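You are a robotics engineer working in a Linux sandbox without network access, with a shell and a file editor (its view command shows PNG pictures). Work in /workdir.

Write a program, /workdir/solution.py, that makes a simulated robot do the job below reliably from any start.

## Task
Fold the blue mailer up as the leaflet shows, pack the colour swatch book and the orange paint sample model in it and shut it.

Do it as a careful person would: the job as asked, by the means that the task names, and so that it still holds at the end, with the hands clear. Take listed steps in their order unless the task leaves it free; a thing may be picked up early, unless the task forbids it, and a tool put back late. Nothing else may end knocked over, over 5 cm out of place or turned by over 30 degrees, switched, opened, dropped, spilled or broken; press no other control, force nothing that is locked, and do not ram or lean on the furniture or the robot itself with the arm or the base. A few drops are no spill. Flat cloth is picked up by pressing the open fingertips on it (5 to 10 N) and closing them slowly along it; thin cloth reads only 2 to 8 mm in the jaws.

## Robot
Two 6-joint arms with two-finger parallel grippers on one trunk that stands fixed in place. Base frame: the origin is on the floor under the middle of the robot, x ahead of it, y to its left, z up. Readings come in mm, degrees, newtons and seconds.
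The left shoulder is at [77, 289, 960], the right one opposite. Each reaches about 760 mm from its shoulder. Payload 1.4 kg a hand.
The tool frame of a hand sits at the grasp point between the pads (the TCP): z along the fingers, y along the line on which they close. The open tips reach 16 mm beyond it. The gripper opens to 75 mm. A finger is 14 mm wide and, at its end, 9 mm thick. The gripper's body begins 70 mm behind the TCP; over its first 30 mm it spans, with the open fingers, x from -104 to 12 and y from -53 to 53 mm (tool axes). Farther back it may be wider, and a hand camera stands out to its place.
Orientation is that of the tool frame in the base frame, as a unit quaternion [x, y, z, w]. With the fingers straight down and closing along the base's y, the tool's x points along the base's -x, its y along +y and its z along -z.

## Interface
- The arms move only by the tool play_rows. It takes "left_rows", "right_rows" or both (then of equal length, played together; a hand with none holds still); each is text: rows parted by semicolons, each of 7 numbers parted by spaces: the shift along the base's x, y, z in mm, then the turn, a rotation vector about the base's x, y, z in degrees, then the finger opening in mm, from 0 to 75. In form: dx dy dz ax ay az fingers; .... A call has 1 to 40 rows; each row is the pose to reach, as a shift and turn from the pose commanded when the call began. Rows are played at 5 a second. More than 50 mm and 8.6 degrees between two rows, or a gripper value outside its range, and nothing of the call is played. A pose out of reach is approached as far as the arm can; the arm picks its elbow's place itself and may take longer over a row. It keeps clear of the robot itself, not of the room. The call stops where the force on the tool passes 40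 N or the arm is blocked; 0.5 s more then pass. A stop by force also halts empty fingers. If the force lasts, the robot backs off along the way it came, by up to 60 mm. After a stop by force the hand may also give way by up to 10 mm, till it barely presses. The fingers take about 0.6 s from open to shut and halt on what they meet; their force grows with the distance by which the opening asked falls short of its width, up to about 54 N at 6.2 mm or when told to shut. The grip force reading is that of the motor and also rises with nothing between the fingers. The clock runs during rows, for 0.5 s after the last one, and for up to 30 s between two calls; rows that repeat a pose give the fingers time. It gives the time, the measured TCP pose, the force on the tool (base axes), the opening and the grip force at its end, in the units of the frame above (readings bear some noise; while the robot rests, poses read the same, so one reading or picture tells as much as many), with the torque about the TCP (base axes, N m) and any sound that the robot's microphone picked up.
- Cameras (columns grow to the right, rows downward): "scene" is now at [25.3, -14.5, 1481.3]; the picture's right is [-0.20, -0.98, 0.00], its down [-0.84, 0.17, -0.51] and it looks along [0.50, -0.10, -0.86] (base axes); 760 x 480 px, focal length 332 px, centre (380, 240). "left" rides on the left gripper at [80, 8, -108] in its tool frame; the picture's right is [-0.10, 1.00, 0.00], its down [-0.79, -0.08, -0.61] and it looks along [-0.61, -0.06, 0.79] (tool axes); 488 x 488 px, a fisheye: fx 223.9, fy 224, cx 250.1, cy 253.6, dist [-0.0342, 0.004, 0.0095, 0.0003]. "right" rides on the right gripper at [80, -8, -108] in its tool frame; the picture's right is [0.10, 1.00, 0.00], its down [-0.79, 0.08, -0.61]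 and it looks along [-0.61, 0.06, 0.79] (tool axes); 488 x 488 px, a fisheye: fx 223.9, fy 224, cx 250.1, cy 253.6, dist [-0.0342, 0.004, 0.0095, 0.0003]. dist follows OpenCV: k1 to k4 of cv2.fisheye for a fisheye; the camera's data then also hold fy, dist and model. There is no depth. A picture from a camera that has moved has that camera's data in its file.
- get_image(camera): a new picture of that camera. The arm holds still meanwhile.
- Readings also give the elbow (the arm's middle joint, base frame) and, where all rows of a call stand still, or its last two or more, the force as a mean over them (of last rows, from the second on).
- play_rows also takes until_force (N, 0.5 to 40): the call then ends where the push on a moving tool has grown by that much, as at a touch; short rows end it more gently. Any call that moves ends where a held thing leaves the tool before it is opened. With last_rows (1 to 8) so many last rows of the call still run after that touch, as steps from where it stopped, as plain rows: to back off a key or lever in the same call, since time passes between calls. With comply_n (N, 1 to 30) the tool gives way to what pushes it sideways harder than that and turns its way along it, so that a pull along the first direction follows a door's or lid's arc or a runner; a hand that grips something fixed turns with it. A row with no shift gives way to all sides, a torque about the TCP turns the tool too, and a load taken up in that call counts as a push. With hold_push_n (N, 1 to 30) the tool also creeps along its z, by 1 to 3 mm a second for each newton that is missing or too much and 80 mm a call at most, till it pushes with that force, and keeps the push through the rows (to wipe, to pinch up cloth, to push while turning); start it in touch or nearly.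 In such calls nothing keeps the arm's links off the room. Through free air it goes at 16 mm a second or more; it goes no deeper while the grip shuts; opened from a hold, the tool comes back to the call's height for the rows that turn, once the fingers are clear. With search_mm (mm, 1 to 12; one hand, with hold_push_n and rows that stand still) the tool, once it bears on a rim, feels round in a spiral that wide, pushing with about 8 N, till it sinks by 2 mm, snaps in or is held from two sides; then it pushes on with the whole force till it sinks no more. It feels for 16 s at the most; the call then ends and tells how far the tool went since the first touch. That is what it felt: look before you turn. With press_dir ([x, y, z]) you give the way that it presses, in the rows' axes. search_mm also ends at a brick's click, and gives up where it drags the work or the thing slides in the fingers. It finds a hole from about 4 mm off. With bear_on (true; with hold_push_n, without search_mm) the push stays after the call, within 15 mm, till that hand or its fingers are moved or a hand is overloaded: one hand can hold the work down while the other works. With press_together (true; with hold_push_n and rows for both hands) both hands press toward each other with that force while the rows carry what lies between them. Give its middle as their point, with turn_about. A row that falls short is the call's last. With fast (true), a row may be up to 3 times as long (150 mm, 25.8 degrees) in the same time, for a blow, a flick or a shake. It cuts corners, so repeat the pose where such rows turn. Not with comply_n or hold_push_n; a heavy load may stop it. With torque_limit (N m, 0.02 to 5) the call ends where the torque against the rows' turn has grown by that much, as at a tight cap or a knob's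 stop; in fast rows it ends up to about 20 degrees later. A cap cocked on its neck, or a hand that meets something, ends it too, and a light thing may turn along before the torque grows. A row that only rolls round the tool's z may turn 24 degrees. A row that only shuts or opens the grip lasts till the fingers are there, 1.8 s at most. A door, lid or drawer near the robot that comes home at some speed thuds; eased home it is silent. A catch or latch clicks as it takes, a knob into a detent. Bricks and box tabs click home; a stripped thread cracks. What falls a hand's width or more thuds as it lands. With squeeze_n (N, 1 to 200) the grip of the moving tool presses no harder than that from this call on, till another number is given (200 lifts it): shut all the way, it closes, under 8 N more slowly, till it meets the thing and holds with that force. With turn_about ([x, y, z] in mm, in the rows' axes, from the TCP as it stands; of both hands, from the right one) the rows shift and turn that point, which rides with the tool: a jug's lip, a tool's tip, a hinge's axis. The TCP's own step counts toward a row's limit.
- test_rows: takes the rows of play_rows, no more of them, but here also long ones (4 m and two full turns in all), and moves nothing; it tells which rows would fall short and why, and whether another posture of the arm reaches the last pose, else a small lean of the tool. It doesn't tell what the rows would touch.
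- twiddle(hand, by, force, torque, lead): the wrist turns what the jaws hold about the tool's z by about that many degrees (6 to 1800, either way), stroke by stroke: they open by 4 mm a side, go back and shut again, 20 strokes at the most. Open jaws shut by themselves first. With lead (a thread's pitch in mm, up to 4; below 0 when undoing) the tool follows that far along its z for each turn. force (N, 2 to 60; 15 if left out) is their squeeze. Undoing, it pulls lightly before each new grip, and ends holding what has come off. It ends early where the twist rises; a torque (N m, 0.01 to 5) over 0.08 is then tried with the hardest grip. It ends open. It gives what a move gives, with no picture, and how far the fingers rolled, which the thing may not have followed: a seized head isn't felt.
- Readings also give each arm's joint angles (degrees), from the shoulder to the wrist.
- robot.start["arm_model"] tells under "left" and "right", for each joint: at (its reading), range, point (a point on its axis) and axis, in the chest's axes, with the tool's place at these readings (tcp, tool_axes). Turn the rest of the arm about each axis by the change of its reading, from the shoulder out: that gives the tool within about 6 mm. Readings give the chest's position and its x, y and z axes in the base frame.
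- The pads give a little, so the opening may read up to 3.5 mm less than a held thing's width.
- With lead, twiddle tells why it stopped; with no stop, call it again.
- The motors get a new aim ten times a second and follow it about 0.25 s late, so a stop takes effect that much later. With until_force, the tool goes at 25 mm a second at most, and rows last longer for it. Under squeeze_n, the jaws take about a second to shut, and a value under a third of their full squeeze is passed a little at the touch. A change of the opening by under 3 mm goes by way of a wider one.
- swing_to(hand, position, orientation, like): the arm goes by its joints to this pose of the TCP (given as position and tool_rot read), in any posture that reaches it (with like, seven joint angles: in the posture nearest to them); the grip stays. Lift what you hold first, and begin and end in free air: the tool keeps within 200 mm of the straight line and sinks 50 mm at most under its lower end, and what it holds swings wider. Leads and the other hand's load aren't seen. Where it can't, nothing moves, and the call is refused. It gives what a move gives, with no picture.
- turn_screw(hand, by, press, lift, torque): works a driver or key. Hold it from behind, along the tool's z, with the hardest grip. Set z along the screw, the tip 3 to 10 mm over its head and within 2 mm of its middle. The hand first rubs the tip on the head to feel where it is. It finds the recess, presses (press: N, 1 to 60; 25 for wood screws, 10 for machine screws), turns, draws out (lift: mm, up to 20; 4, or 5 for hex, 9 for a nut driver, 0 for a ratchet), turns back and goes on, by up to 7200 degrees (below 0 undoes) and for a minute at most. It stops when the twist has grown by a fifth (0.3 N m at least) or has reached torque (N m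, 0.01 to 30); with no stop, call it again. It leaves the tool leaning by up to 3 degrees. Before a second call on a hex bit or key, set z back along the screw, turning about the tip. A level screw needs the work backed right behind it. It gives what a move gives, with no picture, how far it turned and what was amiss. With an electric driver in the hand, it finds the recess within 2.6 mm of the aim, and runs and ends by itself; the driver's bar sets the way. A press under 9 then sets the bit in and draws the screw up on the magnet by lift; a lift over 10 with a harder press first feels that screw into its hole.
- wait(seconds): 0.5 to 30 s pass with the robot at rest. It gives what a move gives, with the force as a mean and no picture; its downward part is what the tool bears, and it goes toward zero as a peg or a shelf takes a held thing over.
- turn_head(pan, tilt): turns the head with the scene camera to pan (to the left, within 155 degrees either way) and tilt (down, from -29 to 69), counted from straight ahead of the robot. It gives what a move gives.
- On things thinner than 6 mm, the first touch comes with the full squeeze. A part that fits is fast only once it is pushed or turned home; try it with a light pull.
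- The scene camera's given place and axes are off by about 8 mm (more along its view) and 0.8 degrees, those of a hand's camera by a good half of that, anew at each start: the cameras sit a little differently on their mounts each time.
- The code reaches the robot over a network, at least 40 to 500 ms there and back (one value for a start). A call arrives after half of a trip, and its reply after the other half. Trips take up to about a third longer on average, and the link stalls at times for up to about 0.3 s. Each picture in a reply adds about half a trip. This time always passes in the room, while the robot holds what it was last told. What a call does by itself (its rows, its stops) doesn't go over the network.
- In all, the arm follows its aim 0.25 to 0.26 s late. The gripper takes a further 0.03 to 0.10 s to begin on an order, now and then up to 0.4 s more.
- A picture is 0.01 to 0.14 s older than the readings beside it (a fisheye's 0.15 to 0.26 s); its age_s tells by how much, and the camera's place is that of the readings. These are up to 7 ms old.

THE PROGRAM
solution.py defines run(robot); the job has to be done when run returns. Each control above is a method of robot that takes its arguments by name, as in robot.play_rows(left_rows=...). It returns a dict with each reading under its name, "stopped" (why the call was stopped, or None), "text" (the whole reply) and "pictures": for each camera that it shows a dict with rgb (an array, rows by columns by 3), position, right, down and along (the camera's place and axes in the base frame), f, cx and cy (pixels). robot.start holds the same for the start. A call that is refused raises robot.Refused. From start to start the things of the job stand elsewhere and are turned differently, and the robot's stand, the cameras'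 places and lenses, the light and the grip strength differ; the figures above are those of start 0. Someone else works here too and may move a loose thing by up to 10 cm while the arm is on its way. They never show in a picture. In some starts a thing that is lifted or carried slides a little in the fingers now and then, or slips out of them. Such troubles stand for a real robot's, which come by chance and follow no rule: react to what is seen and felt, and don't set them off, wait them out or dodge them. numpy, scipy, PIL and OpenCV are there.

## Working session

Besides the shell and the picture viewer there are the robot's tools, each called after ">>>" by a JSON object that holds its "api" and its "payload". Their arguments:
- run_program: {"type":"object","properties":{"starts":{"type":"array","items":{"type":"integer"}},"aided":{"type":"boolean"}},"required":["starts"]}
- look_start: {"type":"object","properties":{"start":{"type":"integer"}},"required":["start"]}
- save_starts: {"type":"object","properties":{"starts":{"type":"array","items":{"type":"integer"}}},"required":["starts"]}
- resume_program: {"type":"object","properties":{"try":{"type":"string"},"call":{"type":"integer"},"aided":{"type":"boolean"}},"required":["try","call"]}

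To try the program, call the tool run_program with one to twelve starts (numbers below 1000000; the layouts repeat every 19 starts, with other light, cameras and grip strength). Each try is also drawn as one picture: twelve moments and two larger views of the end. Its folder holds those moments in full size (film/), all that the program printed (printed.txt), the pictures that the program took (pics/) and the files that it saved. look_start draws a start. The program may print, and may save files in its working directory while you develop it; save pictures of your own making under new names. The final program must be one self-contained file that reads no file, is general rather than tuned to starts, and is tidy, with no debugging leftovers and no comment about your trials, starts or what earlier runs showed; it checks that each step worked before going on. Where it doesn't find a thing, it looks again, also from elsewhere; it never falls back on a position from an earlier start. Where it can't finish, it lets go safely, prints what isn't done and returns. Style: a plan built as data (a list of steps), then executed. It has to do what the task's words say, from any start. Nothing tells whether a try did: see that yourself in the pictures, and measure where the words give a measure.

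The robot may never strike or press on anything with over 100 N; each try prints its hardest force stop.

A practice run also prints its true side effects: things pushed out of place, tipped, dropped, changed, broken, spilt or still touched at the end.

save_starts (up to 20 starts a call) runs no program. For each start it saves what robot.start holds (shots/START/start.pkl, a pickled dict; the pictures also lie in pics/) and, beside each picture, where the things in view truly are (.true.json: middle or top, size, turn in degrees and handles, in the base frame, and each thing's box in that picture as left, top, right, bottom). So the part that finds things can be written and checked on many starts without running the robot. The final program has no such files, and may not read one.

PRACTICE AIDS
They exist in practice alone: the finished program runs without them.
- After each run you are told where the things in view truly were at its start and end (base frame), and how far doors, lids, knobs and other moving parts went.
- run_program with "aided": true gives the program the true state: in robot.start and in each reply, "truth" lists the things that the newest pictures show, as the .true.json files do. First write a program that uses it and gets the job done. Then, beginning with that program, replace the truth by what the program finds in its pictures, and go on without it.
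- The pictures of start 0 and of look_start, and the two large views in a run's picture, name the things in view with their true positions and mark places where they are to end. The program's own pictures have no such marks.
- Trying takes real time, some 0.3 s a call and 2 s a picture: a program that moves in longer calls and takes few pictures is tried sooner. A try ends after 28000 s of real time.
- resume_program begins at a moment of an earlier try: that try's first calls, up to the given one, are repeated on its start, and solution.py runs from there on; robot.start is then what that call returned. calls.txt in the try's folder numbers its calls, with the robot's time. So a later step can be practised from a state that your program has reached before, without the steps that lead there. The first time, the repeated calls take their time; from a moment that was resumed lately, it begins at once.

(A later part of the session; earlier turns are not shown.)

```bash
cd /workdir; cat geo.py; cat act.py
```

```text
import itertools
from contextlib import suppress
from typing import NamedTuple

import cv2
import numpy as np
from scipy.ndimage import map_coordinates
from scipy.optimize import least_squares
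from scipy.sparse import coo_matrix
from scipy.sparse.csgraph import dijkstra
from scipy.spatial.transform import Rotation

# ---------------------------------------------------------------- geometry (mm, degrees, newtons)

X, Y, Z = np.eye(3)
RAD = np.pi / 180


def vec(*values):
    return np.array(values, float)


def cos(degrees):
    return np.cos(degrees * RAD)


def sin(degrees):
    return np.sin(degrees * RAD)


def unit(v):
    return v / (np.linalg.norm(v, axis=-1, keepdims=True) + 1e-12)


def wrap(degrees):
    return (degrees + 180) % 360 - 180


def spin(rotation_vector):
    """The matrix of a rotation vector given in degrees."""
    return Rotation.from_rotvec(np.asarray(rotation_vector) * RAD).as_matrix()


def rotvec(matrix):
    return Rotation.from_matrix(matrix).as_rotvec() / RAD


def frame(axes, origin):
    matrix = np.eye(4)
    matrix[:3, :3], matrix[:3, 3] = axes, origin
    return matrix


def into(matrix, points):
    """Points of a frame, in the coordinates of its parent."""
    return np.asarray(points, float) @ matrix[:3, :3].T + matrix[:3, 3]


def out_of(matrix, points):
    return (points - matrix[:3, 3]) @ matrix[:3, :3]


def steps(start, end, *sizes):
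    """Even steps from start (left out) to end."""
    return np.linspace(start, end, int(np.max(abs(end - start) / vec(*sizes))) + 2)[1:]


def inside(points, polygon):
    a, b = polygon, np.roll(polygon, -1, 0)
    x, y = points[:, :1], points[:, 1:2]
    cut = a[:, 0] + (y - a[:, 1]) * (b[:, 0] - a[:, 0]) / (b[:, 1] - a[:, 1] + 1e-12)
    return (((a[:, 1] > y) != (b[:, 1] > y)) & (x < cut)).sum(1) % 2 == 1


def polygon_distance(points, polygon):
    """Distance of points in space from a polygon that lies in the plane z = 0."""
    edge, offset = np.roll(polygon, -1, 0) - polygon, points[:, None, :2] - polygon
    share = np.clip((offset * edge).sum(-1) / (edge * edge).sum(-1), 0, 1)
    beside = np.linalg.norm(offset - share[..., None] * edge, axis=-1).min(1)
    return np.hypot(np.where(inside(points, polygon), 0, beside), points[:, 2])


# ---------------------------------------------------------------- the arms
# A hand's pose is the point between its fingertips and its tool axes.

LEFT, RIGHT = HANDS = 'left', 'right'
SIGN = {LEFT: 1, RIGHT: -1}
OTHER = {LEFT: RIGHT, RIGHT: LEFT}
TIP = 16
DOWN = np.diag([-1., 1, -1])
WRIST = vec(-44, 0, -182.3)
UPPER_ARM, FOREARM, WRIST_LINK, ELBOW_BEND = 264, 252.24, 74, 13.77
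JOINT_RANGE = vec([-148, 173], [-88, 118], [2, 175], [-88, 88], [2, 178], [-118, 118])
JOINT_STIFFNESS = vec(80, 80, 80, 10, 10, 10) * 1000 * RAD ** 2  # N mm per square degree
STAND_FRONT, STAND_TOP = 155, 880


def arm_root(hand):
    return vec(60, 300 * SIGN[hand], 960)


def arm_links(hand, q):
    """Shoulder, elbow, forearm's end and wrist of an arm with the joint angles q."""
    heading = -SIGN[hand] * q[..., 0]
    out = np.stack([cos(heading), sin(heading), 0 * heading], -1)
    points = [arm_root(hand) + 20 * out]
    for length, pitch in ((UPPER_ARM, q[..., 1]), (FOREARM, q[..., 1] + q[..., 2] - ELBOW_BEND),
                          (WRIST_LINK, q[..., 1:4].sum(-1))):
        points.append(points[-1] + length * (sin(pitch)[..., None] * out + cos(pitch)[..., None] * Z))
    return points


def hand_pose(hand, q):
    s = SIGN[hand]
    axes = Rotation.from_euler('ZYX', [-s * q[0], q[1:4].sum() - 180, s * (q[4] - 90)], degrees=True).as_matrix()
    axes = axes @ spin(Z * s * q[5]) @ DOWN
    return arm_links(hand, q)[-1] - axes @ WRIST, axes


def solve_joints(hand, tip, axes):
    """Joint angles for poses, and the room (about in degrees) that they leave to the arm's limits."""
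    s, wrist = SIGN[hand], tip + axes @ WRIST
    reach = wrist - arm_root(hand)
    heading = np.arctan2(reach[..., 1], reach[..., 0])
    c, n, m = np.cos(heading)[..., None], np.sin(heading)[..., None], axes @ DOWN
    ahead, across = c * m[..., 0, :] + n * m[..., 1, :], c * m[..., 1, :] - n * m[..., 0, :]
    pitch = np.arctan2(ahead[..., 2], m[..., 2, 2]) + np.pi
    r = np.hypot(reach[..., 0], reach[..., 1]) - 20 - WRIST_LINK * np.sin(pitch)
    z = reach[..., 2] - WRIST_LINK * np.cos(pitch)
    stretch = (r * r + z * z - UPPER_ARM ** 2 - FOREARM ** 2) / (2 * UPPER_ARM * FOREARM)
    bend = np.arccos(np.clip(stretch, -1, 1))
    shoulder = np.arctan2(r, z) - np.arctan2(FOREARM * np.sin(bend), UPPER_ARM + FOREARM * np.cos(bend))
    elbow = bend + ELBOW_BEND * RAD
    q = np.stack([-s * heading, shoulder, elbow, pitch - shoulder - elbow,
                  np.pi / 2 - s * np.arcsin(np.clip(across[..., 2], -1, 1)),
                  s * np.arctan2(across[..., 0], across[..., 1])], -1) / RAD
    room = np.minimum(q - JOINT_RANGE[:, 0], JOINT_RANGE[:, 1] - q).min(-1)
    room = np.minimum(room, .7 * (q[..., 2] - 32) - 200 * np.maximum(stretch - 1, 0))
    for point, radius in ((wrist, 58), (arm_links(hand, q)[2], 58),
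                          (tip + axes @ vec(80, 0, -136), 40), (tip + axes @ vec(-90, 0, -101), 55)):
        gap = np.hypot(np.maximum(point[..., 0] - STAND_FRONT, 0), np.maximum(point[..., 2] - STAND_TOP, 0))
        room = np.minimum(room, (gap - radius) / 2.5)
    return q, room


def jacobian(hand, q, offset):
    """Shift of a point of the tool, and its turn, for a degree of each joint."""
    tip, axes = hand_pose(hand, q)
    moved = [hand_pose(hand, q + step) for step in .01 * np.eye(6)]
    return 100 * np.array([np.r_[t + a @ offset - tip - axes @ offset, rotvec(a @ axes.T)] for t, a in moved]).T


def lattice(spans, pitch):
    return vec(*itertools.product(*[np.linspace(a, b, int(np.ceil(abs(b - a) / pitch)) + 1) for a, b in spans]))


def finger_points(gap, pitch=4):
    """Points of both fingers, in the tool's axes from between the tips."""
    slices = []
    for side, back in itertools.product((1, -1), np.arange(0, 86, pitch)):
        thickness = np.interp(back, [0, 27, 58, 86], [2.5, 7.3, 20, 16])
        width = np.interp(back, [0, 56, 86], [6.6, 45, 60])
        slices.append(lattice([(-width, 6.9), (side * gap / 2, side * (gap / 2 + thickness)), (-back, -back)], pitch))
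    return np.concatenate(slices)


def hand_points(gap):
    """A coarse hull of the fingers, the gripper's body, the wrist and the camera."""
    parts = [[(-104, 12), (-53, 53), (-86, -116)], [(-80, -8), (-36, 36), (-140, -220)],
             [(30, 104), (-22, 22), (-116, -150)]]
    return np.concatenate([finger_points(gap, 14)] + [lattice(part, 28) for part in parts])


def tool_axes(along, closing):
    along = unit(along)
    closing = unit(closing - along * (along @ closing))
    return np.c_[np.cross(closing, along), closing, along]


def leaning(toward, tilt, closing=None):
    """Fingers down, the hand leaning toward an azimuth; closing is the azimuth of its y axis when upright."""
    closing = toward if closing is None else closing
    return spin(tilt * vec(-sin(toward), cos(toward), 0)) @ spin(Z * (closing - 90)) @ DOWN


class Way(NamedTuple):
    """A pose of a hand, as a rule in the mailer's frame."""
    at: np.ndarray
    axes: np.ndarray
    gap: float = 0    # the opening of the fingers
    press: float = 0  # the force with which it bears down
    pad: int = 0      # 0: `at` lies between the fingertips; +1 or -1: at the tip on that side of the tool's y

    def but(self, shift=(0, 0, 0), back=0, **changes):
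        return self._replace(at=self.at + shift - back * self.axes[:, 2], **changes)

    @property
    def tip(self):
        return self.at - self.axes[:, 1] * self.pad * self.gap / 2

    def on(self, side):
        """The pose, worked out for the mailer's left side, for either side."""
        flip = vec(SIGN[side], 1, 1)
        return self._replace(at=self.at * flip, axes=self.axes * flip[:, None] * vec(1, SIGN[side], 1),
                             pad=self.pad * SIGN[side])


# ---------------------------------------------------------------- the mailer
# Its frame lies in the middle of the base: x to the right, y toward the lid, z up from the card's middle plane.

CARD = 2.5


class Panel(NamedTuple):
    parent: str
    crease: np.ndarray   # a point of the crease, in the flat blank
    outward: np.ndarray  # the direction from the crease into the panel
    outline: np.ndarray


def mailer_panels():
    def both(*half):
        return np.r_[vec(*half), vec(*half)[::-1] * (-1, 1)]

    panels = {
        'base': Panel('', 0 * X, 0 * X, both((88.3, -51.5), (88.3, 51.5))),
        'front': Panel('base', -51.5 * Y, -Y, both((.1, -102), (7, -105), (10, -112.3), (85, -112.3), (85, -51.5))),
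        'back': Panel('base', 51.5 * Y, Y, both((85, 51.5), (85, 112.4))),
        'lid': Panel('back', 112.4 * Y, Y, both((77, 112.4), (77, 212))),
        'flap': Panel('lid', 212 * Y, Y, both((72, 212), (72, 252), (67, 264), (55, 269)))}
    ear = vec((85, 54), (127, 54), (131, 58), (131, 96), (105, 109), (85, 112))
    for side in HANDS:
        for name, parent, crease, outline in (
                ('front ear', 'front', 85, ear * (1, -1)),
                ('back ear', 'back', 85, ear),
                ('outer', 'base', 88.3, vec((88.3, -52), (149.4, -52), (149.4, 52), (88.3, 52))),
                ('top', side + ' outer', 149.4, vec((149.4, -49), (156.3, -48.5), (156.3, 48.5), (149.4, 49))),
                ('inner', side + ' top', 156.3, vec((156.3, -48.5), (213.5, -45.5), (213.5, -11), (216.5, -9),
                                                    (216.5, 9), (213.5, 11), (213.5, 45.5), (156.3, 48.5))),
                ('wing', 'lid', 77, vec((77, 113.5), (85, 114.5), (97, 120), (113, 135), (128, 160), (128, 189),
                                        (77, 208)))):
            s = -SIGN[side]
            panels[f'{side} {name}'] = Panel(parent, s * crease * X, s * X, outline * (s, 1))
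    return panels


PANELS = mailer_panels()
CREASES = list(PANELS)[1:]


def panel_frames(angles):
    """For each panel, the frame that takes the flat blank to where that panel stands."""
    frames = {'base': np.eye(4)}
    for name in CREASES:
        panel = PANELS[name]
        axes = spin(np.cross(panel.outward, Z) * angles.get(name, 0))
        frames[name] = frames[panel.parent] @ frame(axes, panel.crease - axes @ panel.crease)
    return frames


def card_distance(points, frames):
    return min(polygon_distance(out_of(matrix, points), PANELS[name].outline).min() for name, matrix in frames.items())


def touching(frames, name, point, axes):
    """The pose in which shut fingers just touch the outer face of a panel, their tip at a point of the blank."""
    matrix = frames[name]
    tip = into(matrix, vec(*point, 0))
    fingers = out_of(matrix, SHUT_FINGERS @ axes.T + tip)
    depth = fingers[inside(fingers, PANELS[name].outline), 2].max(initial=2)
    return Way(tip - matrix[:3, 2] * (depth + CARD / 2), axes)


SHUT_FINGERS = finger_points(0)


class Hinge:
    """Poses of a hand that points at a crease, with its fingers closing across the card."""

    def __init__(self, name, along, slant=0, flip=1, angles=None):
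        panel = PANELS[name]
        parent = panel_frames(angles or {})[panel.parent] if panel.parent != 'base' else np.eye(4)
        line = np.abs(np.cross(panel.outward, Z))
        self.name, self.along, self.slant, self.flip, self.angles = name, along, slant, flip, angles or {}
        self.origin = into(parent, panel.crease + along * line)
        self.out, self.up, self.line = (parent[:3, :3] @ v for v in (panel.outward, Z, line))
        self.width = np.sort((panel.outline - panel.crease[:2]) @ panel.outward[:2])[-4 if 'inner' in name else -1]
        self.corner = 6.7 * abs(sin(slant))  # how far the corner of a slanted fingertip leads its middle

    def at(self, angles):
        """The same hold, with the creases at other angles."""
        return Hinge(self.name, self.along, self.slant, self.flip, angles)

    def depth(self, radius):
        """How far fingers that pinch at this radius have to draw back to be free of the panel."""
        if self.name == 'lid':  # the fingers come in over the flap's corner or over a wing
            return ((72 if abs(self.slant) < 50 else 120) + 10 - abs(self.along)) / sin(abs(self.slant))
        return (self.width - radius) / cos(self.slant)

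    def way(self, out, up, angle, gap, press=0, pad=0):
        """pad +1 places the finger on the side of the panel's inner face, -1 the other one."""
        radial, normal = cos(angle) * self.out + sin(angle) * self.up, cos(angle) * self.up - sin(angle) * self.out
        axes = tool_axes(-cos(self.slant) * radial - sin(self.slant) * self.line, self.flip * normal)
        return Way(self.origin + out * self.out + up * self.up, axes, gap, press, self.flip * pad)

    def grip(self, angle, radius, gap=0, press=0):
        return self.way(radius * cos(angle), radius * sin(angle), angle, gap, press)
from eye import *

# ---------------------------------------------------------------- moving the robot

TABLE = 740
ROW_SHIFT, ROW_TURN = 44, 8.2


class Trouble(Exception):
    """A step went otherwise than it should."""


class Aim(NamedTuple):
    """A commanded pose in the base frame."""
    tip: np.ndarray
    axes: np.ndarray
    gap: float

    @property
    def tcp(self):
        return self.tip - TIP * self.axes[:, 2]


def between(start, ends, shift, turn):
    """Rows that lead through the aims in steps of at most so many millimetres and degrees."""
    rows = []
    for end in ends:
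        swing = rotvec(end.axes @ start.axes.T)
        count = int(max(np.linalg.norm(end.tip - start.tip) / shift, np.linalg.norm(swing) / turn)) + 1
        rows += [Aim(start.tip + share * (end.tip - start.tip), spin(share * swing) @ start.axes,
                     start.gap + share * (end.gap - start.gap)) for share in np.arange(1, count + 1) / count]
        start = end
    return rows


class Rig:
    """The robot, moved by poses in the mailer's frame."""

    def __init__(self, robot):
        self.robot, self.reading, self.belief = robot, robot.start, Belief(TABLE)
        self.aims = {hand: self.read(hand) for hand in HANDS}
        self.lag = {hand: np.zeros(6) for hand in HANDS}
        self.holder = self.held_way = self.held_error = None  # the hand that the mailer goes with, and its pose on it
        self.mount_fits = {hand: [] for hand in HANDS}
        for hand in HANDS:
            view, aim = View(hand, robot.start['pictures'][hand]), self.aims[hand]
            self.belief.nominal[hand] = self.belief.mount[hand] = np.linalg.inv(frame(aim.axes, aim.tip)) @ view.given

    def call(self, control, **arguments):
        try:
            reply = getattr(self.robot, control)(**arguments)
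        except self.robot.Refused as refusal:
            raise Trouble(f'{control} was refused: {refusal}') from refusal
        if 'left_position' in reply:
            self.reading = reply
        return reply

    def wait(self, seconds):
        self.call('wait', seconds=seconds)

    def read(self, hand):
        axes = Rotation.from_quat(self.reading[hand + '_tool_rot']).as_matrix()
        return Aim(self.reading[hand + '_position'] + TIP * axes[:, 2], axes, min(max(self.opening(hand), 0), 75))

    def opening(self, hand):
        return self.reading[hand + '_opening']

    def joints(self, hand, aim=None):
        return solve_joints(hand, *(aim or self.read(hand))[:2])[0]

    def true_frame(self, hand):
        tip, axes = hand_pose(hand, self.joints(hand) + self.belief.offsets(hand))
        return frame(axes, tip)

    def where(self, hand):
        """The pose that a hand has, in the mailer's frame."""
        local = np.linalg.inv(self.belief.pose) @ self.true_frame(hand)
        return Way(local[:3, 3], local[:3, :3], self.aims[hand].gap)

    def view(self, camera):
        view = View(camera, self.call('get_image', camera=camera)['pictures'][camera])
        if camera in HANDS and len(self.mount_fits[camera]) < 4 and self.opening(camera) > 35:
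            change, share = find_mount(view, self.belief.nominal[camera], self.opening(camera))
            if share > .85:
                self.mount_fits[camera].append(change)
                self.belief.mount[camera] = nudged(self.belief.nominal[camera], np.mean(self.mount_fits[camera], 0))
        return view

    def command(self, hand, way, pose=None):
        """The joint angles to command for a pose, given that the joints read wrong and give under a load."""
        pose = self.belief.pose if pose is None else pose
        q, room = solve_joints(hand, into(pose, way.tip), pose[:3, :3] @ way.axes)
        if room < -4:
            raise Trouble(f'a pose is out of the {hand} arm\'s reach')
        if way.press:
            q = q - way.press * jacobian(hand, q, Y * way.pad * way.gap / 2)[2] / JOINT_STIFFNESS
        return q - self.belief.offsets(hand)

    def aim(self, hand, way, pose=None):
        return Aim(*hand_pose(hand, self.command(hand, way, pose)), way.gap)

    def play(self, hand, aims, shift=36, turn=ROW_TURN, **options):
        rows = between(self.aims[hand], aims, shift, turn)
        while rows:
            start, batch = self.aims[hand], rows[:40]
            text = ';'.join(' '.join(f'{v:.2f}' for v in (*(row.tcp - start.tcp), *rotvec(row.axes @ start.axes.T),
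                                                          np.clip(row.gap, 0, 75))) for row in batch)
            reply = self.call('play_rows', **{hand + '_rows': text}, **options)
            cut = reply['stopped'] or next((f'{key}: {reply[key]}' for key in reply if 'out of reach' in key), None)
            self.aims[hand], rows = batch[-1], rows[40:]
            if cut:
                done = min(int(cut.split('row ')[1].split()[0]), len(batch)) - 1
                self.aims[hand] = self.read(hand)._replace(gap=batch[done].gap)
                if 'left the tool' not in cut:
                    raise Trouble(cut)
                rows = between(self.aims[hand], batch[done:] + rows, ROW_SHIFT, ROW_TURN)

    def go(self, hand, *ways, steady=False, **pace):
        """Goes through poses. With steady, it keeps making up for what the joints gave way when last eased."""
        self.lag[hand] = self.lag[hand] * steady
        self.play(hand, [Aim(*hand_pose(hand, self.command(hand, way) + self.lag[hand]), way.gap) for way in ways], **pace)

    def ease(self, hand, *ways, keep=.85):
        """Goes pose by pose, each time making up for what the soft joints gave way at the last one."""
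        for way in ways:
            self.track()
            lag = keep * (self.joints(hand, self.aims[hand]) - self.joints(hand))
            self.lag[hand] = lag * min(1, 9 / max(abs(lag).max(), 1e-6))
            self.go(hand, way, steady=True, shift=14, turn=6)

    def relax(self, hand):
        """Takes the strain out of an arm where it stands."""
        self.play(hand, [self.read(hand)._replace(gap=self.aims[hand].gap)] * 2)

    def held_place(self):
        """Where the mailer is, going by the holding hand alone."""
        held = self.true_frame(self.holder)
        turn = held[:3, :3] @ self.held_way.axes.T
        yaw = np.arctan2(turn[1, 0] - turn[0, 1], turn[0, 0] + turn[1, 1]) / RAD
        return vec(*(held[:3, 3] - spin(Z * yaw) @ self.held_way.tip)[:2], yaw)

    def track(self):
        """Lets the believed mailer go along with the hand that holds it."""
        if self.holder:
            place = self.held_place()
            self.belief.mean[Belief.PLACE] = place + spin(Z * place[2]) @ self.held_error

    def anchor(self):
        if self.holder:
            place = self.held_place()
            error = self.belief.place - place
            self.held_error = spin(-Z * place[2]) @ vec(*error[:2], wrap(error[2]))

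    def clearance(self, hand, path, gap, frames):
        """The least room between a hand on a path of joint angles and the card, the table and the other hand."""
        hull, other = hand_points(gap), self.true_frame(OTHER[hand])
        poses = [hand_pose(hand, q + self.belief.offsets(hand)) for q in path]
        points = np.concatenate([hull @ axes.T + tip for tip, axes in poses])
        others = into(other, vec((0, 0, 0), (-30, 0, -60), (-44, 0, -120), (-44, 0, -180), (70, 0, -130)))
        return min(card_distance(points, frames), points[:, 2].min() - TABLE - 25,
                   np.linalg.norm(points[:, None] - others, axis=2).min() - 70)

    def travel(self, hand, way, pose=None):
        """Goes through free air by the joints, rising on the way as far as it takes to clear the mailer."""
        start, end, frames = self.joints(hand, self.aims[hand]), self.command(hand, way, pose), self.belief.frames()
        gap, count, routes = max(way.gap, self.aims[hand].gap), int(abs(end - start).max() / 9) + 2, []
        enough = min(20, self.clearance(hand, [start, end], gap, frames) - 4)
        for rise, inward in itertools.product((0, 50, 110, 180, 250), (0, 60, 140)):
            def raised(q, share):
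                tip, axes = hand_pose(hand, q)
                return solve_joints(hand, tip + share * (rise * Z + inward * unit((arm_root(hand) - tip) * (1, 1, 0))), axes)

            shares = np.linspace(0, 1, int(np.hypot(rise, inward) / 35) + 2)[1:-1]
            path, room = zip(*[raised(start, share) for share in shares],
                             *[raised(start + share * (end - start), 1) for share in np.linspace(0, 1, count + 1)],
                             *[raised(end, share) for share in shares[::-1]])
            if min(room) > min(2, room[0] - 1 if rise + inward == 0 else 2) - 4:
                routes.append((self.clearance(hand, path, gap, frames), path))
                if routes[-1][0] > enough:
                    break
        if not routes:
            raise Trouble(f'the {hand} arm has no way there')
        path = [*max(routes, key=lambda route: route[0])[1], end]
        gaps = np.linspace(self.aims[hand].gap, way.gap, len(path))
        self.play(hand, [Aim(*hand_pose(hand, q), g) for q, g in zip(path, gaps)], shift=ROW_SHIFT)

    def park(self, hand):
        tip = vec(270, 400 * SIGN[hand], 930)
        if np.linalg.norm(self.aims[hand].tip - tip) > 45:
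            self.travel(hand, Way(tip, spin(Z * 25 * SIGN[hand]) @ DOWN, self.aims[hand].gap), np.eye(4))

    def touch_down(self, hand, way):
        """Sets both fingertips on the card, and learns from that how high they truly are."""
        way = way._replace(at=way.tip, pad=0)
        self.ease(hand, way.but(5 * Z))
        self.go(hand, way, *[way.but(press=8)] * 3, steady=True, shift=6)
        q, rows, misses = self.joints(hand) + self.belief.offsets(hand), np.zeros((2, len(self.belief.mean))), []
        tip, axes = hand_pose(hand, q)
        for row, pad in zip(rows, (1, -1)):
            offset = Y * pad * way.gap / 2
            row[Belief.JOINTS[hand]] = row[Belief.POSTURE[hand]] = jacobian(hand, q, offset)[2]
            row[Belief.HEIGHT] = -1
            misses.append(into(self.belief.pose, way.tip + way.axes @ offset)[2] - (tip + axes @ offset)[2])
        self.belief.observe(rows, np.clip(misses, -5, 5), .6)
        return misses
```

```bash
cd /workdir; cat ways.py; cat solution.py; cat dev.py
```

```text
from act import *

# ---------------------------------------------------------------- hand poses of the folds
# Poses at one side of the mailer are worked out for its left side; Way.on mirrors them.

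SCOOP = 47  # a finger at this angle slides in under a raised edge
HOLD, LID_HOLD = 13, 11  # the forces with which the holding hand keeps the mailer on the table
# Creases spring back to about 0.6 of the angle that they were held at, so they are bent well beyond square.
FRONT_FOLD, BACK_RAISE, BACK_FOLD, EAR_FOLD, WING_FOLD = 150, 104, 152, 146, 155
WALL_LOW = 70  # walls that lean out this far lift their ears clear of the rising side
GRIP = {'front': 25, 'lid': 87}  # how far from the crease the fingertips hold
WALL_GRIP, LID_GRIP = GRIP.values()


def straddle(hinge, inside, lean, gap, press=0):
    """One fingertip on the card inside a crease, the other one beyond the panel's edge."""
    return hinge.way(-inside, CARD / 2 + hinge.corner, 90 + lean, gap, press, pad=1)


def handle_ways(hinge):
    return [straddle(hinge, 9, -2, 75), straddle(hinge, 9, -2, 75).but(55 * Z), straddle(hinge, 5, 38, 56),
            hinge.way(hinge.width + 12, 4, SCOOP, 40, pad=-1), hinge.way(hinge.width + 14, 30, SCOOP, 40, pad=-1),
            hinge.grip(SCOOP, hinge.width - 20)]


def hinges(name, hand, along, slants, angles=None):
    """Ways to hold a panel toward the hand's own side, leaning to that side."""
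    return [Hinge(name, -along * SIGN[hand], -slant * SIGN[hand], flip, angles) for slant in slants for flip in (1, -1)]


def lid_hinges(hand, back, flat=True):
    """Ways to pinch the lid over the flap's corner, clear of the wing."""
    return [Hinge('lid', -along * SIGN[hand], -slant * SIGN[hand], -SIGN[hand], {'back': back})
            for along, slant in ((36, 32), (36, 42), (54, 64), (54, 75))[:4 if flat else 2]]


def presser(hinge, press=0):
    """Shut fingers that reach over the front wall and keep the base down."""
    return hinge.way(-38, CARD / 2 + hinge.corner, 70, 0, press).but(-.5 * hinge.origin[0] * X)


def under_flap(toward, angle):
    """A finger that raises the back wall, the lid and the flap as one, by the flap's edge."""
    point = (-48, np.interp(angle, [0, 90], [232, 214]))
    way = touching(panel_frames({'back': angle}), 'flap', point, leaning(toward, 50))
    return way.but(max(9 - way.at[2], 0) * Z)


def behind_ear(end, wall, angle):
    axes = leaning(np.interp(angle, [30, 130], [190, 210] if end == 'front' else [182, 208]), 48)
    name = f'left {end} ear'
    way = touching(panel_frames({end: wall, name: angle}), name, (-123, -73.5 if end == 'front' else 69), axes)
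    return way.but(max(7 - way.at[2], 0) * Z)


def before_front(angle):
    return touching(panel_frames({'front': angle}), 'front', (-62, -96), leaning(235, 42))


def behind_back(angle):
    return touching(panel_frames({'back': angle}), 'left wing', (-95, 165), leaning(178, 50))


def at_side(x, z, tilt, gap=0, forward=1, pad=0):
    return Way(vec(x, -10, z), spin(24 * forward * X) @ leaning(180, tilt), gap, 0, pad)


def under_side(angle):
    """A finger that raises the side's three panels as one."""
    return at_side(-88.3 - 100 * cos(angle) - 4 * sin(angle), 100 * sin(angle) - 4 * cos(angle),
                   np.interp(angle, [30, 90], [48, 20]), forward=np.interp(angle, [30, 80], [0, 1]))


def rolling(angle):
    """One finger rolls the inner wall over, while the other one stays outside the outer wall."""
    x, z = -85 + 42 * sin(angle) - 2 * cos(angle), 61 + 42 * cos(angle) + 2 * sin(angle)
    outer = np.interp(angle, [125, 160], [-99, -91])
    return at_side(x, z, np.interp(angle, [0, 90], [20, 0]), 0 if angle < 40 else x - outer, pad=-1)


def on_wall(closing, z, press=0):
    return Way(vec(-85, -4, z), spin(22 * X) @ leaning(180, 0, closing), 0, press)


def side_ways(side):
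    ways = [behind_ear(end, wall, angle) for end, wall in (('front', 80), ('back', 78)) for angle in (-15, 60, EAR_FOLD)]
    ways += [behind_ear('back', 74, -15).but(vec(-35, 0, 25))]
    ways += [before_front(60), before_front(90)] if VARIANT[side] == 'lid' else [behind_back(66).but(-45 * X)] * (side == LEFT)
    ways += [at_side(-235, 10, 48, forward=0), under_side(60), under_side(90), *map(rolling, (45, 90, 178)), at_side(-85, 90, 0)]
    return [way.on(side) for way in ways]


def behind_wing(angles, angle):
    axes = leaning(np.interp(angle, [20, 155], [182, 240]), 52)
    return touching(panel_frames({**angles, 'left wing': angle}), 'left wing', (-118, 172), axes)


def on_lid(back, lid, radius=45, across=35):
    return touching(panel_frames({'back': back, 'lid': lid}), 'lid', (-across, 112.4 + radius), leaning(185, 40))


def on_flap(back, lid, flap, radius=40, across=3):
    frames = panel_frames({'back': back, 'lid': lid, 'flap': flap})
    return touching(frames, 'flap', (-across, 212 + radius), leaning(240, 45))


def backstop(option, press=0):
    """Shut fingers that stand on the table, with the flat of one of them behind the top of the back wall."""
    slant, flip = option
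    axes = leaning(180, slant, 90 * flip)
    middle = axes @ vec(-19, 0, -58 / cos(slant))
    return Way(vec(-middle[0], 75, 6.7 * sin(slant) - CARD / 2), axes, 0, press)


def item_grip(option, at, yaw, gap=0):
    """Fingers across a thing that lies along the azimuth yaw."""
    slant, flip = option
    return Way(at + 6.7 * abs(sin(slant)) * Z, leaning(yaw, slant, yaw + 90 * flip), gap)


def place_frame(place, height=TABLE + CARD / 2):
    return frame(spin(Z * place[2]), vec(*place[:2], height))


def reach_room(hand, places, ways):
    """For each place of the mailer, the least room that the poses leave to the arm's limits."""
    turns = Rotation.from_euler('z', places[:, 2:], degrees=True).as_matrix()[:, None]
    tips = (turns @ vec(*[way.tip for way in ways])[..., None])[..., 0]
    tips += np.c_[places[:, :2], np.full(len(places), TABLE)][:, None]
    return solve_joints(hand, tips, turns @ vec(*[way.axes for way in ways]))[1].min(1)


class Need(NamedTuple):
    """Poses that a hand has to reach, in one of several ways."""
    hand: str
    ways: object
    options: list = (None,)

    def rooms(self, places):
        return np.array([reach_room(self.hand, places, self.ways(option)) for option in self.options])

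    def best(self, place):
        return self.options[self.rooms(place[None]).argmax()]


class Grip(NamedTuple):
    """A pinch by which a hand can carry the mailer."""
    hand: str
    hinge: Hinge
    angle: float
    radius: float

    @property
    def way(self):
        return self.hinge.grip(self.angle, self.radius)

    @property
    def entry(self):
        return self.way.but(back=self.hinge.depth(self.radius) + 26)


def plan_move(here, grips, held, hold, needs, crowding, renew):
    """The cheapest way to a place at which the needs are met, by carrying the mailer and changing grip.

    held is the number of the present grip and hold the need of the grip to end with; either may be None.
    With renew, the present grip will not do for that.
    Gives the way as pairs of a grip's number (or None) and a place, and the room left at its end.
    """
    spans = [here[k] + 15 * np.arange(min(-((here[k] - low) // 15), 0), max((high - here[k]) // 15, 0) + 1)
             for k, (low, high) in enumerate(((290, 545), (-75, 380)))] + [here[2] + np.arange(0, 360, 10)]
    places = np.stack(np.meshgrid(*spans, indexing='ij'), -1)
    cells, places = np.arange(places[..., 0].size).reshape(places.shape[:3]), places.reshape(-1, 3)
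    start, crowded, count = abs(places - here).sum(1).argmin(), crowding(places), len(places)
    usable = np.flatnonzero(crowded < crowded[start] + 45)
    links = [(cells[:-1], cells[1:], .3), (cells[:, :-1], cells[:, 1:], .3), (cells, np.roll(cells, 1, 2), .5)]

    def spread(rooms, chosen):
        full = np.full(count, -99.)
        full[chosen] = rooms
        return full

    work, chosen = np.full(count, 99.), usable
    for need in needs:
        work = np.minimum(work, spread(need.rooms(places[chosen]).max(0), chosen))
        chosen = np.flatnonzero(work >= min(work.max(), 10) - 30)
    rooms, edges = np.full((len(grips) + 1, count), -99.), []
    rooms[-1] = -99 if hold else work
    for number, grip in enumerate(grips):
        carrying = spread(reach_room(grip.hand, places[usable], [grip.way]), usable)
        carrying[start] = max(carrying[start], 1.1) if number == held else carrying[start]
        strain, able = .15 * np.maximum(10 - carrying, 0) + .04 * crowded, np.flatnonzero(carrying > 1)
        for a, b, cost in links:
            a, b = (ends[(carrying[a] > 1) & (carrying[b] > 1)] for ends in (a, b))
            edges.append((a + number * count, b + number * count, cost + (strain[a] + strain[b]) / 2))
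        entering = np.minimum(reach_room(grip.hand, places[able], [grip.entry]), carrying[able])
        doors = able[entering > -1]
        edges.append((doors + number * count, doors + len(grips) * count, 5 + np.maximum(8 - entering[entering > -1], 0)))
        if hold and (hold.hand, hold.options[0].name) == (grip.hand, grip.hinge.name) and not (renew and number == held):
            holding = reach_room(grip.hand, places[chosen], hold.ways(grip.hinge))
            rooms[number] = np.minimum(work, spread(holding, chosen))
    a, b, cost = map(np.concatenate, zip(*edges))
    effort, before = dijkstra(coo_matrix((cost, (a, b)), (rooms.size, rooms.size)), directed=False,
                              indices=start + count * (len(grips) if held is None else held), return_predecessors=True)
    route = [(effort + (np.maximum(15 - rooms, 0) + 3 * np.maximum(6 - rooms, 0) + .4 * crowded).ravel()).argmin()]
    while before[route[0]] >= 0:
        route.insert(0, before[route[0]])
    return [(node // count if node // count < len(grips) else None, places[node % count]) for node in route], rooms.flat[route[-1]]


def front_need(hand):
    return Need(hand, lambda hinge: handle_ways(hinge) + [hinge.grip(90, 40)], hinges('front', hand, 55, (-30, -15, 0, 15, 30)))


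def wall_need(hand, *angles, rise=0):
    """To hold the front wall at these angles, and to lift the mailer at the first one."""
    return Need(hand, lambda hinge: [hinge.grip(angle, WALL_GRIP) for angle in angles] +
                [hinge.grip(angles[0], WALL_GRIP).but(rise * Z)], hinges('front', hand, 55, (20, 32)))


def by_lid(hinge, back, lid, press=0):
    """The pinch on the lid, with the back wall and the lid at these angles."""
    return hinge.at({'back': back}).grip(lid, LID_GRIP, 0, press)


def lid_need(hand, *angles, flat=True):
    """To hold the lid with the back wall and the lid at these pairs of angles."""
    return Need(hand, lambda hinge: [by_lid(hinge, *pair) for pair in angles], lid_hinges(hand, 88, flat))


def back_needs(hand):
    def pusher(toward):
        ways = [under_flap(toward, angle) for angle in (0, 45, 90, BACK_RAISE)]
        return [way.on(OTHER[hand]) for way in (*ways, ways[0].but(-50 * X + 30 * Z))]

    return [wall_need(hand, 45, WALL_LOW, rise=100),
            Need(hand, lambda hinge: [presser(hinge), presser(hinge).but(70 * Z)], hinges('front', hand, 55, (0,))),
            Need(OTHER[hand], pusher, (160, 175, 190)),
            Need(OTHER[hand], lambda hinge: [Grip('', hinge, 0, LID_GRIP).entry], lid_hinges(OTHER[hand], 50))]


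VARIANT = {}
def side_needs(side):
    return [lid_need(OTHER[side], (WALL_LOW, 0), (89, 0)) if VARIANT[side] == 'lid' else wall_need(OTHER[side], WALL_LOW, 89, rise=65), Need(side, lambda _: side_ways(side)),
            Need(side, lambda closing: [on_wall(closing, z).on(side) for z in (64, 100)], (90, -90))]


def wing_needs(side, angles, tilt=0):
    return [lid_need(OTHER[side], (88, 0), (88, tilt), flat=False),
            Need(side, lambda _: [behind_wing(angles, angle).but(out * X).on(side)
                                  for angle, out in ((-20, -45), (-20, 0), (60, 0), (WING_FOLD, 0))])]


def tuck_needs(hand):
    """The hand tucks the flap in, while the other one holds the lid down or stands behind the mailer."""
    other = OTHER[hand]
    return [Need(other, lambda option: [backstop(option).but(back=back).on(other) for back in (0, 90)],
                 list(itertools.product((10, 20, 30), (1, -1)))),
            Need(other, lambda _: [on_lid(88, lid).on(other) for lid in (25, 88)]),
            Need(hand, lambda _: [way.on(hand) for way in (on_flap(88, 88, 0), on_flap(88, 82, 75), on_flap(88, 52, 40),
                                                           on_flap(88, 60, 112), on_lid(88, 60, 80, 0), on_lid(88, 90, 80, 0))])]
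import sys; sys.path.insert(0,'/workdir')
from dev import *
def survey(j):
    j.park(LEFT); j.look('scene'); j.travel(RIGHT,Way(vec(400,0,860),leaning(221,15,131),75),np.eye(4)); j.look(RIGHT); j.park(RIGHT)
PLAN=[('front',Job.fold_front,(),{'front':(60,120)}),('back',Job.fold_back,(),{'back':(38,100)}),('set back',Job.set_back,(),{'back':(70,115)})]
for s in (LEFT,RIGHT):
    PLAN+=[(f'{s} {e} ear',Job.fold_ear,(s,e),{f'{s} {e} ear':(74,100)}) for e in ('back','front')]+[('square',Job.square_front,(s,),{})]*(s==LEFT)+[(s+' side',Job.fold_side,(s,),{s+' outer':(80,100),s+' inner':(75,125)})]
PLAN+=[('book',Job.pack,('book',),{}),('model',Job.pack,('model',),{})]+[(s+' wing',Job.fold_wing,(s,),{s+' wing':(75,115)}) for s in (RIGHT,LEFT)]
PLAN+=[('flap',Job.fold_flap,(),{}),('tuck',Job.tuck,(),{'flap':(85,130)}),('shut',Job.shut,(),{})]
def whole(j):
    VARIANT.update(left='lid' if start_number() in (61,24) else 'front',right='front'); survey(j)
    for name,f,args,want in PLAN:
        for k in range(2):
            try: f(j,*args)
            except Trouble as e:
                if j.dry: raise
                print('TROUBLE',name,str(e)[:60],[f'{t.name}:{t.lineno}' for t in traceback.extract_tb(e.__traceback__)[1:3]]); j.view('scene'); j.back_off(); j.look('scene'); j.note('AFTER')
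                if not want: continue
            if j.dry: break
            j.view('scene'); a=j.true_state()[1]; j.note(name.upper() if name in('left side','shut') else '== '+name)
            if all(lo<=a[n]<=hi for n,(lo,hi) in want.items()): break
            if 'side' in name: raise Trouble('no lock')
        else: raise Trouble('gave up '+name)
    j.wait(10); j.note('END')
def run(robot): main(robot,Job,whole)
"""development hooks: truth, logging, dry runs"""
import os, re, sys, pickle, contextlib, traceback, json
from job import *
np.set_printoptions(precision=1, suppress=True, linewidth=200)
TRUE = {'front': 'front wall', 'back': 'back wall', 'lid': 'lid', 'flap': 'tuck flap'}
SHORT = {'front': 'F', 'back': 'B', 'lid': 'lid', 'flap': 'fl'}
for s in HANDS:
    for a, b, c in (('front ear', 'front ear', 'fe'), ('back ear', 'back ear', 'be'), ('outer', 'outer wall', 'o'), ('top', 'wall top', 't'), ('inner', 'inner wall', 'i'), ('wing', 'lid wing', 'w')):
        TRUE[f'{s} {a}'] = f'{s} {b}'; SHORT[f'{s} {a}'] = s[0] + c
LAY={0:((473,72,-33),(483,-290),(714,-79),238),1:((414,288,150),(344,-154),(650,-18),212),2:((333,200,-67),(428,-204),(657,-66),209),3:((411,312,-73),(467,-37),(689,52),234),4:((452,178,-66),(565,-257),(734,-140),292),5:((428,197,-106),(488,-260),(702,-92),234),6:((481,114,-77),(439,-228),(740,8),330),7:((377,293,-120),(530,-124),(724,-44),228),8:((421,258,-178),(321,-143),(689,-2),202),9:((462,254,-53),(515,-42),(730,40),234),10:((439,159,-115),(492,-192),(702,-120),244),11:((512,85,43),(438,-191),(756,-76),273),12:((490,245,-73),(508,-141),(766,65),340),13:((310,294,-123),(444,-134),(666,17),190),14:((427,276,-70),(468,-93),(724,100),292),15:((366,271,-47),(305,0),(586,8),177),16:((379,108,-80),(571,-200),(695,-162),292),17:((429,126,138),(391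,-288),(650,-120),190),18:((461,132,-63),(504,-222),(740,-56),324)}
def ints(v): return ' '.join('%.0f' % x for x in v)
class Hooks:
    oracle = True
    def __init__(s, robot):
        s.dry = getattr(robot, 'dry', False) is True; s.truth = {}; s.log = []; s.n = 0; s.looks = []
        s.heed(robot.start); super().__init__(robot)
        if s.oracle and s.truth: s.tell()
    def command(s, hand, way, pose=None): return super().command(hand, way._replace(press=0) if s.dry else way, pose)
    def heed(s, r):
        for t in r.get('truth') or []: s.truth[t['name'].replace('blue mailer ', '')] = t
    def call(s, control, **k):
        r = super().call(control, **k); s.n += 1; s.heed(r)
        s.log.append((control, k, {a: b for a, b in r.items() if a != 'pictures'}))
        for l in r.get('text', '').split('\n'):
            if re.search('click|sound|heard|thud|crack', l): print(s.n, 'SOUND', l[:100])
        if r.get('stopped') and 'left the tool' not in r['stopped']: print(s.n, 'STOP', r['stopped'][:75])
        return r
    def true_state(s):
        m = s.truth['blue mailer']; return vec(*m['centre'][:2], m['yaw']), {k: s.truth[v]['now'] for k, v in TRUE.items() if v in s.truth}
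    def tell(s):
        p, a = s.true_state(); b = s.belief; b.assume(Belief.PLACE, p, vec(.4, .4, .35)); b.assume(Belief.HEIGHT, 741.25, .1)
        for k, v in a.items(): b.assume(Belief.CREASE[k], v, .6)
    def look(s, camera):
        s.track()
        if s.dry: s.n += 1; s.robot.r['t'] += 2; return 1
        v = s.view(camera); b = s.belief
        s.looks.append(dict(n=s.n, cam=camera, pic=s.last_pic, mean=b.mean.copy(), cov=b.cov.copy(), mount=dict(b.mount), nominal=b.nominal, truth=dict(s.truth), reading={k: x for k, x in s.reading.items() if k not in ('pictures', 'truth', 'text')}))
        s.tell(); old = s.where(camera).at if camera in HANDS else 0; sh = b.fit(v)
        if sh < .6 or camera in HANDS and abs(s.where(camera).at - old).max() > 7: print(s.n, 'look', camera, '%.2f' % sh, (s.where(camera).at - old) if camera in HANDS else '')
        s.anchor(); return sh
    def view(s, camera):
        get = s.robot.get_image
        class R:
            def __getattr__(_, n): return getattr(real, n)
            def get_image(_, **k): r = get(**k); s.last_pic = r['pictures'][camera]; return r
        real = s.robot; s.robot = R()
        try: return super().view(camera)
        finally: s.robot = real
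    def crowding(s, P):
        _, tr, lf, ed = LAY[start_number() % 19]; T = panel_frames(s.belief.angles)
        pts = lambda names: np.concatenate([into(T[n], np.c_[PANELS[n].outline, 0 * PANELS[n].outline[:, 0]]) for n in names])
        Rm = Rotation.from_euler('z', P[:, 2:], degrees=True).as_matrix()[:, None, :2, :2]; W = lambda p: (Rm @ p[None, :, :2, None])[..., 0] + P[:, None, :2]
        a = pts(PANELS); low = W(a[a[:, 2] < 30]); b = W(pts(['base'])); a = W(a); up = lambda v: np.maximum(v, 0)
        return up(a[..., 0].max(1) - lf[0] + 10) + up(165 - a[..., 0].min(1)) + up(ed + 5 - b[..., 0].min(1)) + up(100 - abs(low - tr).max(2).min(1))
    def find_item(s, name, hand=None):
        if hand and not s.dry: s.look(hand)
        t = s.truth[{'book': 'colour swatch book', 'model': 'orange paint sample model'}[name]]; return vec(*t['centre']), t['yaw']
    said = {}
    def note(s, tag, hand=None):
        if s.dry: return print(' ', tag) if tag.startswith('station') and os.environ.get('V') else None
        if tag.startswith('station'): return
        out = f'{s.n} {tag}'
        if hand:
            f = s.belief.pose[:3, :3].T @ s.reading.get(hand + '_mean force', s.reading[hand + '_force'])
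            out += f' {hand[0]}[{ints(s.where(hand).at)}] F[{ints(f)}] op{s.opening(hand):.0f}'
        if 'blue mailer' in s.truth:
            p, a = s.true_state(); d = s.belief.pose[:2, :2].T @ (p[:2] - s.belief.place[:2]); m = s.truth['blue mailer']
            out += f' err[{ints(d)} y{wrap(p[2] - s.belief.place[2]):.0f}]' + (f' z{m["centre"][2] - 741:.0f} t{m["tilt"]}' if m['tilt'] or m['centre'][2] > 743 else '')
            ch = {k: v for k, v in a.items() if abs(v - s.said.get(k, 0)) > 2.5 or tag.isupper() and abs(v) > 2.5}; s.said = {**s.said, **ch}
            out += ' | ' + ' '.join(f'{SHORT[k]}={v:.0f}' for k, v in ch.items())
        print(out)
    def save(s):
        pickle.dump(s.log, open('log.pkl', 'wb')); pickle.dump(s.looks, open('looks.pkl', 'wb'))
def start_number(): return int(os.environ.get('ST') or re.findall(r'start(\d+)', os.getcwd())[-1])
def main(robot, cls, fs):
    j = type('Dev', (Hooks, cls), {})(robot); f = fs[start_number()] if isinstance(fs, dict) else fs
    if j.dry: return f(j)
    with open('log.txt', 'w', buffering=1) as o, contextlib.redirect_stdout(o):
        try: f(j)
        except BaseException as e:
            print('FAILED', repr(e)[:200], [f'{t.name}:{t.lineno}' for t in traceback.extract_tb(e.__traceback__)[1:]])
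            try: j.note('END'); j.view('scene')
            except BaseException: pass
        finally:
            print('t', j.reading['t']); j.save()
            if not os.environ.get('SEE'): robot.turn_head(pan=150, tilt=-25)
```

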